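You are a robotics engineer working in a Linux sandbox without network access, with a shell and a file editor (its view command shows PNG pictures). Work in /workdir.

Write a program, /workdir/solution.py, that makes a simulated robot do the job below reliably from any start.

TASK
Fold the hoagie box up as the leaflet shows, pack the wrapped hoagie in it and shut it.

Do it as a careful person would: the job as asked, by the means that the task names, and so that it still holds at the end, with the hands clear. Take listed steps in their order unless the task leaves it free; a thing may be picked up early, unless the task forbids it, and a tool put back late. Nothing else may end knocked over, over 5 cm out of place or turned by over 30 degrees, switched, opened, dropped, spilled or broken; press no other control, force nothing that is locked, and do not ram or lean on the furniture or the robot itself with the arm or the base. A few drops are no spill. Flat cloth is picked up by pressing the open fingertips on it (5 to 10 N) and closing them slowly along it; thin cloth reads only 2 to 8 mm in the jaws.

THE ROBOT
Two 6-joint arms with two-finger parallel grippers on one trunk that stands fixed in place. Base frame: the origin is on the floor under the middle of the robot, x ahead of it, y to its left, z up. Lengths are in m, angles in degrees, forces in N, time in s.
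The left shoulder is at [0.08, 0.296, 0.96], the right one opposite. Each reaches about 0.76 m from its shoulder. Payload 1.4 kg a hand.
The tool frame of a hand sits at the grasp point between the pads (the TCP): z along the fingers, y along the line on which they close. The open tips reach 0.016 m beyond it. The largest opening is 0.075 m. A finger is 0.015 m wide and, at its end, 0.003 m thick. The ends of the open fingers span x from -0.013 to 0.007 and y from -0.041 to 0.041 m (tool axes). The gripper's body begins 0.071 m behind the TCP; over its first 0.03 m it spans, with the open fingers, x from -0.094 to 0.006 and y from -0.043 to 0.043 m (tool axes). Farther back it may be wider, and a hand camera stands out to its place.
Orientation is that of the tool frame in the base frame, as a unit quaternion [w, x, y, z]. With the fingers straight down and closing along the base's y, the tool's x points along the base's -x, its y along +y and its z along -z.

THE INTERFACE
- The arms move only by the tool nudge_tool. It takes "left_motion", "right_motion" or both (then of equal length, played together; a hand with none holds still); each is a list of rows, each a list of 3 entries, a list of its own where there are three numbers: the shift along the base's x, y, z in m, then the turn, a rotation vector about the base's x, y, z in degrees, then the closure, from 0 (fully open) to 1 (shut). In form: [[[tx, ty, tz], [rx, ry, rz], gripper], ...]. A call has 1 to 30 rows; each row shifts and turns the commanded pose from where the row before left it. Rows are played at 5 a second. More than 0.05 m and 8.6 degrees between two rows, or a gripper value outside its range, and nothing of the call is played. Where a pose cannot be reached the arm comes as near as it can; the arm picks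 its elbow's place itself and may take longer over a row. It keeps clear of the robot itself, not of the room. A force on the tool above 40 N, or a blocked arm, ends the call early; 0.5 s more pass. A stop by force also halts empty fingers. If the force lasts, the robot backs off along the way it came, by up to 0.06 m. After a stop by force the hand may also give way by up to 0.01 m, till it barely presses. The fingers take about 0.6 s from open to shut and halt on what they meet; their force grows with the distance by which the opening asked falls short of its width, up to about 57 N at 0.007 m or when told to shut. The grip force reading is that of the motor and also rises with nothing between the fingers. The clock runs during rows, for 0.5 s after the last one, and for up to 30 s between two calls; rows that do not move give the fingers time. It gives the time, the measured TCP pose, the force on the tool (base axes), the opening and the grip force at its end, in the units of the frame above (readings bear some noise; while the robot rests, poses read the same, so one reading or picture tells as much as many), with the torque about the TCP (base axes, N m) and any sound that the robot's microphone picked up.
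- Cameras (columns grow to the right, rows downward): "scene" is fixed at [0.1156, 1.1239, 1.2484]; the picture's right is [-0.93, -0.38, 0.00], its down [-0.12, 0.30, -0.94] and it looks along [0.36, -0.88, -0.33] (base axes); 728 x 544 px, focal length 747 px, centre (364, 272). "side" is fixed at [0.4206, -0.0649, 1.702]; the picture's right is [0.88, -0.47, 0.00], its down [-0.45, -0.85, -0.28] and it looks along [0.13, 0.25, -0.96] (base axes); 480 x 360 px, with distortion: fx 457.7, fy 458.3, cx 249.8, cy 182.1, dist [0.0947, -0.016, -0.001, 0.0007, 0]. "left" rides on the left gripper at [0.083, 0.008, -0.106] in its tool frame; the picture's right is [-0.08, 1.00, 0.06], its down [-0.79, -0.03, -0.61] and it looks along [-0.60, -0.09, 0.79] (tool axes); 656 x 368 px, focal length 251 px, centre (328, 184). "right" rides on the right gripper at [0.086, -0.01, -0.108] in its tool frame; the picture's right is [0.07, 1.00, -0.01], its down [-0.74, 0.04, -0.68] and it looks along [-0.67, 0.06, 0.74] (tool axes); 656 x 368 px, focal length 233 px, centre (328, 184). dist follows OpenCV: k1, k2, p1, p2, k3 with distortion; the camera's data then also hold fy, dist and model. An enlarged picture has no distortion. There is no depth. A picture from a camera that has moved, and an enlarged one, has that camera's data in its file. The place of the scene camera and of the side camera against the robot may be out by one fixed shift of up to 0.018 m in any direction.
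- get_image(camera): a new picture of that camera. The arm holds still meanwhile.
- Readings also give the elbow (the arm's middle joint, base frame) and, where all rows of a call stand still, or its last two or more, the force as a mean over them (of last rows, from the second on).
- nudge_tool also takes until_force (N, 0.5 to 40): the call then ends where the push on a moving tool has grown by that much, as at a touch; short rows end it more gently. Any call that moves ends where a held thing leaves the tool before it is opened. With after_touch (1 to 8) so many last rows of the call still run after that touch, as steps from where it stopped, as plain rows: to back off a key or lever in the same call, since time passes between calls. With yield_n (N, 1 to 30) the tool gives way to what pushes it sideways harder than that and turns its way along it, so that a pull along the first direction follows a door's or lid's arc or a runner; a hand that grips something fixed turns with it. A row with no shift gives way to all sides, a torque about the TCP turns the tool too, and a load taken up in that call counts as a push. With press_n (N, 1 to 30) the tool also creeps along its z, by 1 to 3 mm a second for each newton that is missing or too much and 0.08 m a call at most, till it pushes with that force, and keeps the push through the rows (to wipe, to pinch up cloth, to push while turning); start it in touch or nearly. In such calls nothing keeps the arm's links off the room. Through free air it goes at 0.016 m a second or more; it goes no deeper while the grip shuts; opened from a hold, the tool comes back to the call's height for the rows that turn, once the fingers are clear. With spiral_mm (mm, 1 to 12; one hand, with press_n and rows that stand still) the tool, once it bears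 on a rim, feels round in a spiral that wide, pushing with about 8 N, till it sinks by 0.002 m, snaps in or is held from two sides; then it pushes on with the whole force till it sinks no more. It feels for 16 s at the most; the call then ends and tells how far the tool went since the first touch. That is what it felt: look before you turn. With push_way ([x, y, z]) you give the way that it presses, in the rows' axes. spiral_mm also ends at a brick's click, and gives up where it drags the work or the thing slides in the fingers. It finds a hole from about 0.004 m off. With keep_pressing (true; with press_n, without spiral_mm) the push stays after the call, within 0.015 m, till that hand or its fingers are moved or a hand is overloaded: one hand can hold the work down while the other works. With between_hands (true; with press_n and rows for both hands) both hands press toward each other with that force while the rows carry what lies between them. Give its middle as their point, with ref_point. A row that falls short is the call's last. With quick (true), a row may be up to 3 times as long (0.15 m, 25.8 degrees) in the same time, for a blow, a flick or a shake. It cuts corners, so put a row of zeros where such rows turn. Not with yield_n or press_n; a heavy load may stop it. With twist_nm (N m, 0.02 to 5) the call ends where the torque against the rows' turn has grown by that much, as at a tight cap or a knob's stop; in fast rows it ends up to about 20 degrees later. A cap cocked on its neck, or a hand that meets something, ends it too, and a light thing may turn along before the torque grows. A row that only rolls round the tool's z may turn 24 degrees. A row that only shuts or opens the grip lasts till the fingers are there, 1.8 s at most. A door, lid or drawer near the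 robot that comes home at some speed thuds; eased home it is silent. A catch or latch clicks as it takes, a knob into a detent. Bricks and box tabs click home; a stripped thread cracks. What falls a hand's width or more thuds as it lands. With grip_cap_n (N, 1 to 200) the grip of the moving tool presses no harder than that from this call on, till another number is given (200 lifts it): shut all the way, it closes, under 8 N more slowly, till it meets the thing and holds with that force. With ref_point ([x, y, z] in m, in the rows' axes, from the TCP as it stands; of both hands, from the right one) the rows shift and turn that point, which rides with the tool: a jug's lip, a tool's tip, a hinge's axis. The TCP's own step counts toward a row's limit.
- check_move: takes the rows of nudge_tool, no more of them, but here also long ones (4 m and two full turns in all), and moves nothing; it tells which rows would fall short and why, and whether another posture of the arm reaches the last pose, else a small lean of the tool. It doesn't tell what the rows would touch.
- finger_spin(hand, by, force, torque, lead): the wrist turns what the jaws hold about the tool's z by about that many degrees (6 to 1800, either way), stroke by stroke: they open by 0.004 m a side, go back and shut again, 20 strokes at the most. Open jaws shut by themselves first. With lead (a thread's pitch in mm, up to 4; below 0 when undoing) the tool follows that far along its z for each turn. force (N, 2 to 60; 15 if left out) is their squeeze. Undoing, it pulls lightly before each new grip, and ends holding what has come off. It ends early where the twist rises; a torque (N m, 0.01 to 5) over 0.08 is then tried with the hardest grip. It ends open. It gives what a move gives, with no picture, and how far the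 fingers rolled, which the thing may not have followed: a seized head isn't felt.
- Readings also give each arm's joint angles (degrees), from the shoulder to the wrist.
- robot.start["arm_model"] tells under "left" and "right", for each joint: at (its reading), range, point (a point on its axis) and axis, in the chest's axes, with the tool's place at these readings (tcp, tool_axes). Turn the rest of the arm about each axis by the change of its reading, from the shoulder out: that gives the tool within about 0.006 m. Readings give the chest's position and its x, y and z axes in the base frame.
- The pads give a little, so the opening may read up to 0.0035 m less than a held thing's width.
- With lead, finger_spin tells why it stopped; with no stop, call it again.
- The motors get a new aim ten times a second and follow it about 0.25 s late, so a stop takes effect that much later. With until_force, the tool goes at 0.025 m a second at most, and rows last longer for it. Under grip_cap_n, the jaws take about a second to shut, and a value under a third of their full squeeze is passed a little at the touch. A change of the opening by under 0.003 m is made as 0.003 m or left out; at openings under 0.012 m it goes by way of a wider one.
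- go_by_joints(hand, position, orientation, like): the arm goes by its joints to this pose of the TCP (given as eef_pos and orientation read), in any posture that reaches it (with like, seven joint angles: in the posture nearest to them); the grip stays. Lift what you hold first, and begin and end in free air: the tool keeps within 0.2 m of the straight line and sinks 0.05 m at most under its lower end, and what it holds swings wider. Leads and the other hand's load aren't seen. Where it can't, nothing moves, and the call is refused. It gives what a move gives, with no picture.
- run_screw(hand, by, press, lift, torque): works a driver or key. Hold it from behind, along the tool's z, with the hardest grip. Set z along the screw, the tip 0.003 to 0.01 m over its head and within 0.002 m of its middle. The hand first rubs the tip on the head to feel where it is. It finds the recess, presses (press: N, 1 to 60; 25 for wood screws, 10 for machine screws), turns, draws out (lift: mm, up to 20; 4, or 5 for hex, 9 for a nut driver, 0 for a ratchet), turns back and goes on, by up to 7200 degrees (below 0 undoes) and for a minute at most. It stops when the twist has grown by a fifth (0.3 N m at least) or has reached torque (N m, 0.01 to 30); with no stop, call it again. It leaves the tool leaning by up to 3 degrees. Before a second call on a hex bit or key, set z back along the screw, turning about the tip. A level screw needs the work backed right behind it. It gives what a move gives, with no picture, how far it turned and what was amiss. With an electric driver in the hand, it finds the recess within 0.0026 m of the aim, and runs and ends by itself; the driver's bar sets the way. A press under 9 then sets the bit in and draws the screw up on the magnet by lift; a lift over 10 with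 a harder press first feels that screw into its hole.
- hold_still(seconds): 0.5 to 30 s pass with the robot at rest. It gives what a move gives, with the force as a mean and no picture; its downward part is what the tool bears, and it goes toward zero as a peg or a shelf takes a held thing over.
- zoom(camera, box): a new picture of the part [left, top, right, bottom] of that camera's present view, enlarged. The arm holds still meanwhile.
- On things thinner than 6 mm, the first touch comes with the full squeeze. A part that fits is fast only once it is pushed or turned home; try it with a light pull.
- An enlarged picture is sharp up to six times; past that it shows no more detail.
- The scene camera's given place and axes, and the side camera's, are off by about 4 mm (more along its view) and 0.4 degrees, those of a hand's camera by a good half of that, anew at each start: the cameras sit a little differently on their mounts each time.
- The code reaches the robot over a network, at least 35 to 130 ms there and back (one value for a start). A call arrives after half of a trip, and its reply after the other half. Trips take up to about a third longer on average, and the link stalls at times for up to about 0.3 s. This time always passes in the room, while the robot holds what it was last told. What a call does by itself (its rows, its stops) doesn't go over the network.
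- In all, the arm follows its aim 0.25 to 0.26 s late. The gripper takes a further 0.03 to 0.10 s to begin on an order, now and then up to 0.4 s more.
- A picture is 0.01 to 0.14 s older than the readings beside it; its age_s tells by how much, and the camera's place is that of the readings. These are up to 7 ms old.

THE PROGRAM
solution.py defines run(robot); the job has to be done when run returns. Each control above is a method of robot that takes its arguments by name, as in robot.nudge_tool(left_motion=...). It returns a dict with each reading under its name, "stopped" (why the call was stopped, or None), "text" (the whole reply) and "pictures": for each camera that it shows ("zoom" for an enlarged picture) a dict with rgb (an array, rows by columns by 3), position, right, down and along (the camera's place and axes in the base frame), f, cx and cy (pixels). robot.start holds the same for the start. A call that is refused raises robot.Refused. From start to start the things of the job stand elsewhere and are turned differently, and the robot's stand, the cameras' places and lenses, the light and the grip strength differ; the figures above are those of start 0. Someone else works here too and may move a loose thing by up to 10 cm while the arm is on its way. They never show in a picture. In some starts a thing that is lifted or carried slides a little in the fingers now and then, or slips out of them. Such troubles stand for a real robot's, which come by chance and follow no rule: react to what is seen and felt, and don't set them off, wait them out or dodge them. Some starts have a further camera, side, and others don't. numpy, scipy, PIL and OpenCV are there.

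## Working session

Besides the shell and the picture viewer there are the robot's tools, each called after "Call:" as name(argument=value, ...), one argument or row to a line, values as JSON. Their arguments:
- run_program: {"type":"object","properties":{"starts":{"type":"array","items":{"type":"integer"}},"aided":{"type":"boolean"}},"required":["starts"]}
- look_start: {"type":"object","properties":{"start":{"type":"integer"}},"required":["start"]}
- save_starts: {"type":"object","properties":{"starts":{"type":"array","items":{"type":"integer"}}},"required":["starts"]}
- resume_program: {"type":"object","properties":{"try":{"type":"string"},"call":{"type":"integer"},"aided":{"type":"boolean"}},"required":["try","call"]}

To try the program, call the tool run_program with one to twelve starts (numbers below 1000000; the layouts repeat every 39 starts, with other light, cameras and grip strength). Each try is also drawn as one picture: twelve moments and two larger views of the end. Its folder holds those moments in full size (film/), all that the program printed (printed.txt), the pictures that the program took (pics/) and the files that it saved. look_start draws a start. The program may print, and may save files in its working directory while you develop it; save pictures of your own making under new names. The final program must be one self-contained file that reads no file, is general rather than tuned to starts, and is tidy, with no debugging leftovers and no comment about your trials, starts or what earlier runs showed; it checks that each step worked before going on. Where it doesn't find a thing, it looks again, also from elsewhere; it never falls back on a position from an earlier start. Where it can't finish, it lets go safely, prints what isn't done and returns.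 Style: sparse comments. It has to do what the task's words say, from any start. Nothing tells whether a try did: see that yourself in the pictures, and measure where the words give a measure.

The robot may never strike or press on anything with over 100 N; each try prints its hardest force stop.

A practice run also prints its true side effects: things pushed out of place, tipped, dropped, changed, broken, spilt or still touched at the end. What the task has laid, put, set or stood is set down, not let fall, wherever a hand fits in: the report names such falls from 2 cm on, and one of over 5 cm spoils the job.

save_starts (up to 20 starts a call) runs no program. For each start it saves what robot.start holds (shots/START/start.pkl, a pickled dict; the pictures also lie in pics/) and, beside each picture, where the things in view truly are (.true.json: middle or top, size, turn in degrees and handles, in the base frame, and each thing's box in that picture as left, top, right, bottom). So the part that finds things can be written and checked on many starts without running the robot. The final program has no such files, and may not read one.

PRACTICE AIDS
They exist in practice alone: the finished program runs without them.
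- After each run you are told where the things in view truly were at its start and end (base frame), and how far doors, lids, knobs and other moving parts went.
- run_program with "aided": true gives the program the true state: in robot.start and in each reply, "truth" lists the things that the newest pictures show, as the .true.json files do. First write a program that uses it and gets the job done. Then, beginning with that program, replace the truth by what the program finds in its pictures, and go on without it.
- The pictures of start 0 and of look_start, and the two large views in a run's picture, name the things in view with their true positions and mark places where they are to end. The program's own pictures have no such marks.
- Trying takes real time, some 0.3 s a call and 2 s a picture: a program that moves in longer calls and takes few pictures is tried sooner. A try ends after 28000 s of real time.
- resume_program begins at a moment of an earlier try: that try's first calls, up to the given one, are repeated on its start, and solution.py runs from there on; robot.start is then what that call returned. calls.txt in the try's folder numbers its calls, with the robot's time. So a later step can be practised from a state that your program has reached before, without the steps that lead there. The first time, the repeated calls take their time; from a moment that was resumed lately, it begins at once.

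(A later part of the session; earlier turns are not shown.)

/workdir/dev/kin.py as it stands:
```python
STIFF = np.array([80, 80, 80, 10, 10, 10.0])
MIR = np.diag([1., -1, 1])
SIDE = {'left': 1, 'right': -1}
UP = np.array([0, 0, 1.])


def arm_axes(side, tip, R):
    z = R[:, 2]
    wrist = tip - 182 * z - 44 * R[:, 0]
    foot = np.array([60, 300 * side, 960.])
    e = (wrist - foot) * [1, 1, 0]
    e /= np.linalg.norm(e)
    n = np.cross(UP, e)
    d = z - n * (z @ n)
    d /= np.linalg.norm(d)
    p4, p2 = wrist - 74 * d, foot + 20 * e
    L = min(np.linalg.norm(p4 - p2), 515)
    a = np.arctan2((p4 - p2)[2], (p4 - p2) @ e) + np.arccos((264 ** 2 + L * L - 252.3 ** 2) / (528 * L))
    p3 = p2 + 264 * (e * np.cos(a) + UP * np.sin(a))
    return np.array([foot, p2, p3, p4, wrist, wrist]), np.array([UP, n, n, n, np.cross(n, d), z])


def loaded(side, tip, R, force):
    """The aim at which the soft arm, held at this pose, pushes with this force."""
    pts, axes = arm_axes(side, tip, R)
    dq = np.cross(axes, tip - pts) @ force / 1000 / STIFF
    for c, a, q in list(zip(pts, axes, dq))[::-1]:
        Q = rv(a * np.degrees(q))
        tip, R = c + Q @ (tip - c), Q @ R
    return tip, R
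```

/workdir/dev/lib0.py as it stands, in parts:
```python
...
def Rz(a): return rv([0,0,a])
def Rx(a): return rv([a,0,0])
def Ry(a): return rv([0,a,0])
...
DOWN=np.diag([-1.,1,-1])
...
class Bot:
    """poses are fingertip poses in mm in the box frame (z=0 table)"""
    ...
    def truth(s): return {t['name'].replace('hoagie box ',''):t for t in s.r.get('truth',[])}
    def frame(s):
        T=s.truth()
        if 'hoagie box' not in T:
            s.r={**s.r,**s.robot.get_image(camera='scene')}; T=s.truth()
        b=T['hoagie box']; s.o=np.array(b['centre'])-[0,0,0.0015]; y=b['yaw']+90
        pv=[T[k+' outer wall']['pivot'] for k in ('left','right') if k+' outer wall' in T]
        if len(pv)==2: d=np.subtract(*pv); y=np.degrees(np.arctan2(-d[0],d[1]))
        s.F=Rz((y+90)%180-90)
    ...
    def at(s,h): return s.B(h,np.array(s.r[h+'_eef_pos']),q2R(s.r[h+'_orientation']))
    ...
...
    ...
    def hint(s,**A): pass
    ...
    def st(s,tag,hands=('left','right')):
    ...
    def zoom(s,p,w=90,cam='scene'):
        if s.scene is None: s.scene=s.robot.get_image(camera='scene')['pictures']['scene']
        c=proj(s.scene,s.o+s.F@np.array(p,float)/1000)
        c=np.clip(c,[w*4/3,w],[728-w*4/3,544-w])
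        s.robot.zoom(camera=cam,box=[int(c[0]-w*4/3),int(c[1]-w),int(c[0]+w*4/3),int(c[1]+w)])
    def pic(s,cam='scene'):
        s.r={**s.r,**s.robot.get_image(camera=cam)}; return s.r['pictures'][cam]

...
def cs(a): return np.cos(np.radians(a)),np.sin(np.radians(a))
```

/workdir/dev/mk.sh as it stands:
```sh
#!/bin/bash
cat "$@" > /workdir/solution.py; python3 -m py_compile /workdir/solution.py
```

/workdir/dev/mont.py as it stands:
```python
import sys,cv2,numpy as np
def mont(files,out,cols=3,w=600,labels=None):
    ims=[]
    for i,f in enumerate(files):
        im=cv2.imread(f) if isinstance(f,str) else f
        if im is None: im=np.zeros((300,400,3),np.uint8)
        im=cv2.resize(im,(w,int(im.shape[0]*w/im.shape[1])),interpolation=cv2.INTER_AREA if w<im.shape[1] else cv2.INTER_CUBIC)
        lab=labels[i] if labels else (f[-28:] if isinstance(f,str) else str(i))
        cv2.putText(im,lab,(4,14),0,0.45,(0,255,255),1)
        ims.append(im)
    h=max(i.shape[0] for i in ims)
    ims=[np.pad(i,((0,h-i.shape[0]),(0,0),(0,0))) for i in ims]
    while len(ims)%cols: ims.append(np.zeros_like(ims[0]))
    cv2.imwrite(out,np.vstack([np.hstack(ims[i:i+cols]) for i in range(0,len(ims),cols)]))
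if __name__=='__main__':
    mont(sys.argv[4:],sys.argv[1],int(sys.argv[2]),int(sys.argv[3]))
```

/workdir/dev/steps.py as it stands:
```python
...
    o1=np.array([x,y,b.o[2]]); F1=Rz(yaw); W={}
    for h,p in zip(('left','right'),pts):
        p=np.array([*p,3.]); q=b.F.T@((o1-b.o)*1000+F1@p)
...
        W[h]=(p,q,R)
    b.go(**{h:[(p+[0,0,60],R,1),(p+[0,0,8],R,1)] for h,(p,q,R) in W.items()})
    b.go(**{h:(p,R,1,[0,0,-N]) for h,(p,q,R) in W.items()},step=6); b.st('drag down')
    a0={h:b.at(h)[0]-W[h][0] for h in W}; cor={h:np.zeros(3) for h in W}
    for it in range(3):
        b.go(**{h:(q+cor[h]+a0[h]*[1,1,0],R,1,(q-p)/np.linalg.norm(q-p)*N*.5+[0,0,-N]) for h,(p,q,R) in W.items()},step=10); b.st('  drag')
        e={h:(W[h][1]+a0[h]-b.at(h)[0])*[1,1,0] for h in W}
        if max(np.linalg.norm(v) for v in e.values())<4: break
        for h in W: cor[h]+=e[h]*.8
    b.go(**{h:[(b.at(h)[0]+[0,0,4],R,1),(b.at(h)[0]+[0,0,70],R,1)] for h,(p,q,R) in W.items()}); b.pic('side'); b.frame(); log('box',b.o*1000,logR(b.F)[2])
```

View /workdir/view/m.png

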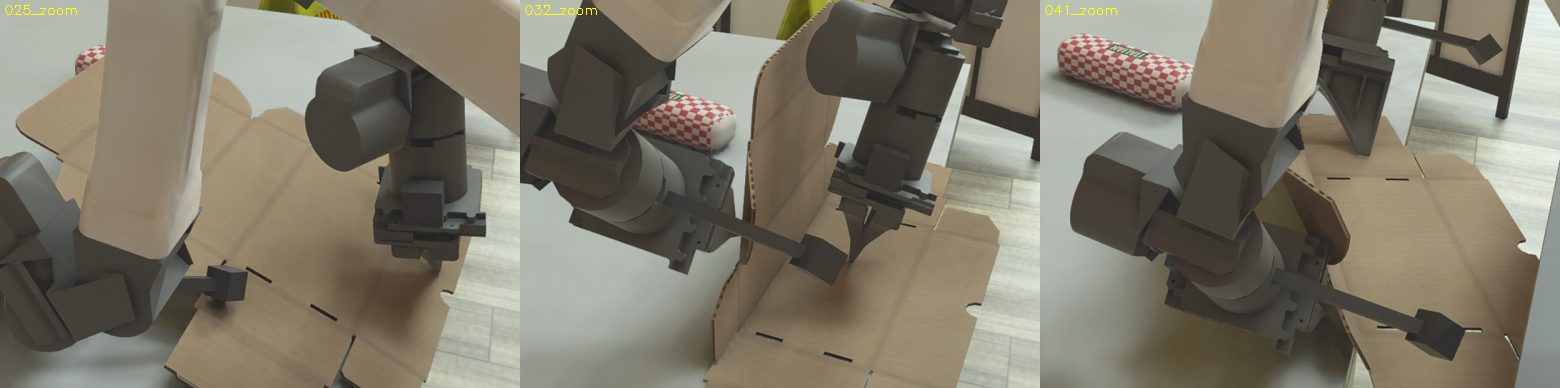

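```bash
cd /workdir
cat > dev/e9.py <<'P'
def wingpose(th,piv=52.5,r=124,v=110,yaw=10,M=0,steep=0):
    """left finger behind the wing root, panel at angle th about the crease at u=piv"""
    c,s=cs(th); lean=np.interp(th,[45,90,150],[60,55,48]); d=np.interp(th,[130,178],[6,1])
    R=Rz(yaw*np.interp(th,[20,90],[1,0]))@Rx(-lean)@DOWN
    a=th+steep; f=M*1000/r/cs(steep)[0]*np.array([-cs(a)[1],0,cs(a)[0]])
    return np.array([piv+r*c+d*s,v,1.5+r*s-d*c]),R,1,f
HOLD=Ry(-10)@Rx(15)@Rz(90)@DOWN
HOLD2=Ry(-28)@Rx(15)@Rz(90)@DOWN
def hold(b,h,p,R,N=15,up=50):
    p=np.array([*p,4.]); b.go(**{h:[(p+[0,0,up],R,1),(p+[0,0,12],R,1)]})
    b.go(**{h:[(p,R,1),(p,R,1,[0,0,-N])]},step=8); b.st('hold',[h])
def unhold(b,h,up=60):
    p,R=b.at(h); b.go(**{h:[(p+[0,0,2],R,1),(p+[0,0,up],R,1)]})
def first(b):
    RP=Ry(10)@Rz(90)@DOWN; L=wingpose; RB=L(0)[1]
    b.go(right=[([-102,-30,60],RP,1),([-102,-30,8],RP,1)],left=[([150,200,110],RB,1),([168,180,13],RB,1)])
    b.go(right=([-102,-30,-10.5],RP,1),step=5); b.st('seesaw',['right'])
    b.go(left=[([174,110,13],RB,1)],step=15); b.st('under',['left'])
    b.go(right=[([-100,-30,30],RP,1)]); b.st('rest',['left'])
    hold(b,'right',(0,-30),HOLD,up=70)
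    b.go(left=[L(t,M=.3) for t in (15,30,45,60,70)],step=15); b.st('70',['left'])
    b.go(left=[L(50,M=.15),L(30),L(20),L(20,v=185)],step=15); b.st('off',[])
    unhold(b,'right'); b.go(left=([100,220,120],RB,1))
def walls(b,B0=30,yaw=22):
    L=lambda t,**k:wingpose(t,yaw=yaw,**k); b.hint(B=B0)
    b.go(left=[([120,220,110],L(0)[1],1),L(B0-14,v=180),L(B0-14)]); b.st('under',['left'])
    hold(b,'right',(-76,-30),HOLD2,18)
    c,s=cs(B0+8); q=np.array([105+124*c,124*s]); r=np.hypot(*q); a0=np.degrees(np.arctan2(q[1],q[0]))
    D=lambda t,M:L(t+a0,piv=-52.5,r=r,M=M)
    b.go(left=[L(B0)]+[D(t,.3) for t in (10,25,40,55,70,85)],step=20); b.st('door')
    b.zoom([0,0,80],150)
    b.go(left=[D(t,.3*max(t-40,0)/45) for t in (70,55,40,25,10)]+[L(B0-8)],step=20); b.st('down',['left'])
    unhold(b,'right',50); b.st('free',[]); b.hint(F=40)
    hold(b,'right',(-32,-30),HOLD2,15,up=60)
    b.go(left=[L(t,M=.3) for t in (45,60,75,90,105,120)]+[L(132,M=.3,steep=25)],step=15); b.st('132')
    b.zoom([0,0,60],150)
    p,R=b.at('right'); b.go(right=[(p+[0,0,2],R,1),(p+[-30,-10,45],R,1),(p+[-65,-130,75],R,1),([-70,-260,90],R,1)]); b.st('left alone',['left'])
    b.go(left=[L(t,M=.3,steep=170-t) for t in (145,158,168)],step=15); b.st('168',['left'])
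    hold(b,'right',(0,-30),HOLD,16,up=70)
    b.zoom([0,0,30],150)
    unhold(b,'right',40); b.go(right=([-20,-260,100],HOLD,1))
    b.go(left=[L(t,M=.3*max(t-88,0)/90,steep=min(25,170-t)) for t in (158,145,130,115,100,85,72)]+[L(72,v=200)],step=15); b.st('off',[])
def run(robot):
    b=Bot(robot); b.pic('side'); b.frame()
    drag(b,0.325,0.06,8); drag(b,0.337,0.06,7)
    first(b); b.pic('side'); b.frame()
    drag(b,0.43,0.04,0)
    walls(b,B0=b.truth()['back wall']['now'])
P
python3 dev/dry.py .345 .06 4 'first(b)' steps.py e9.py; for x in .42 .48; do echo $x; python3 dev/dry.py $x .04 0 'walls(b)' steps.py e9.py; done; dev/mk.sh dev/lib0.py dev/kin.py dev/steps.py dev/e9.py
```

```text
.42
.48
1 walls 26 [L reach -19 @2.0]
4 walls 30 [L reach -5 @1.0]
5 walls 32 [L reach -1 @6.0]
9 walls 35 [L reach -8 @2.0]
16 walls 42 [L reach -31 @8.0]
```

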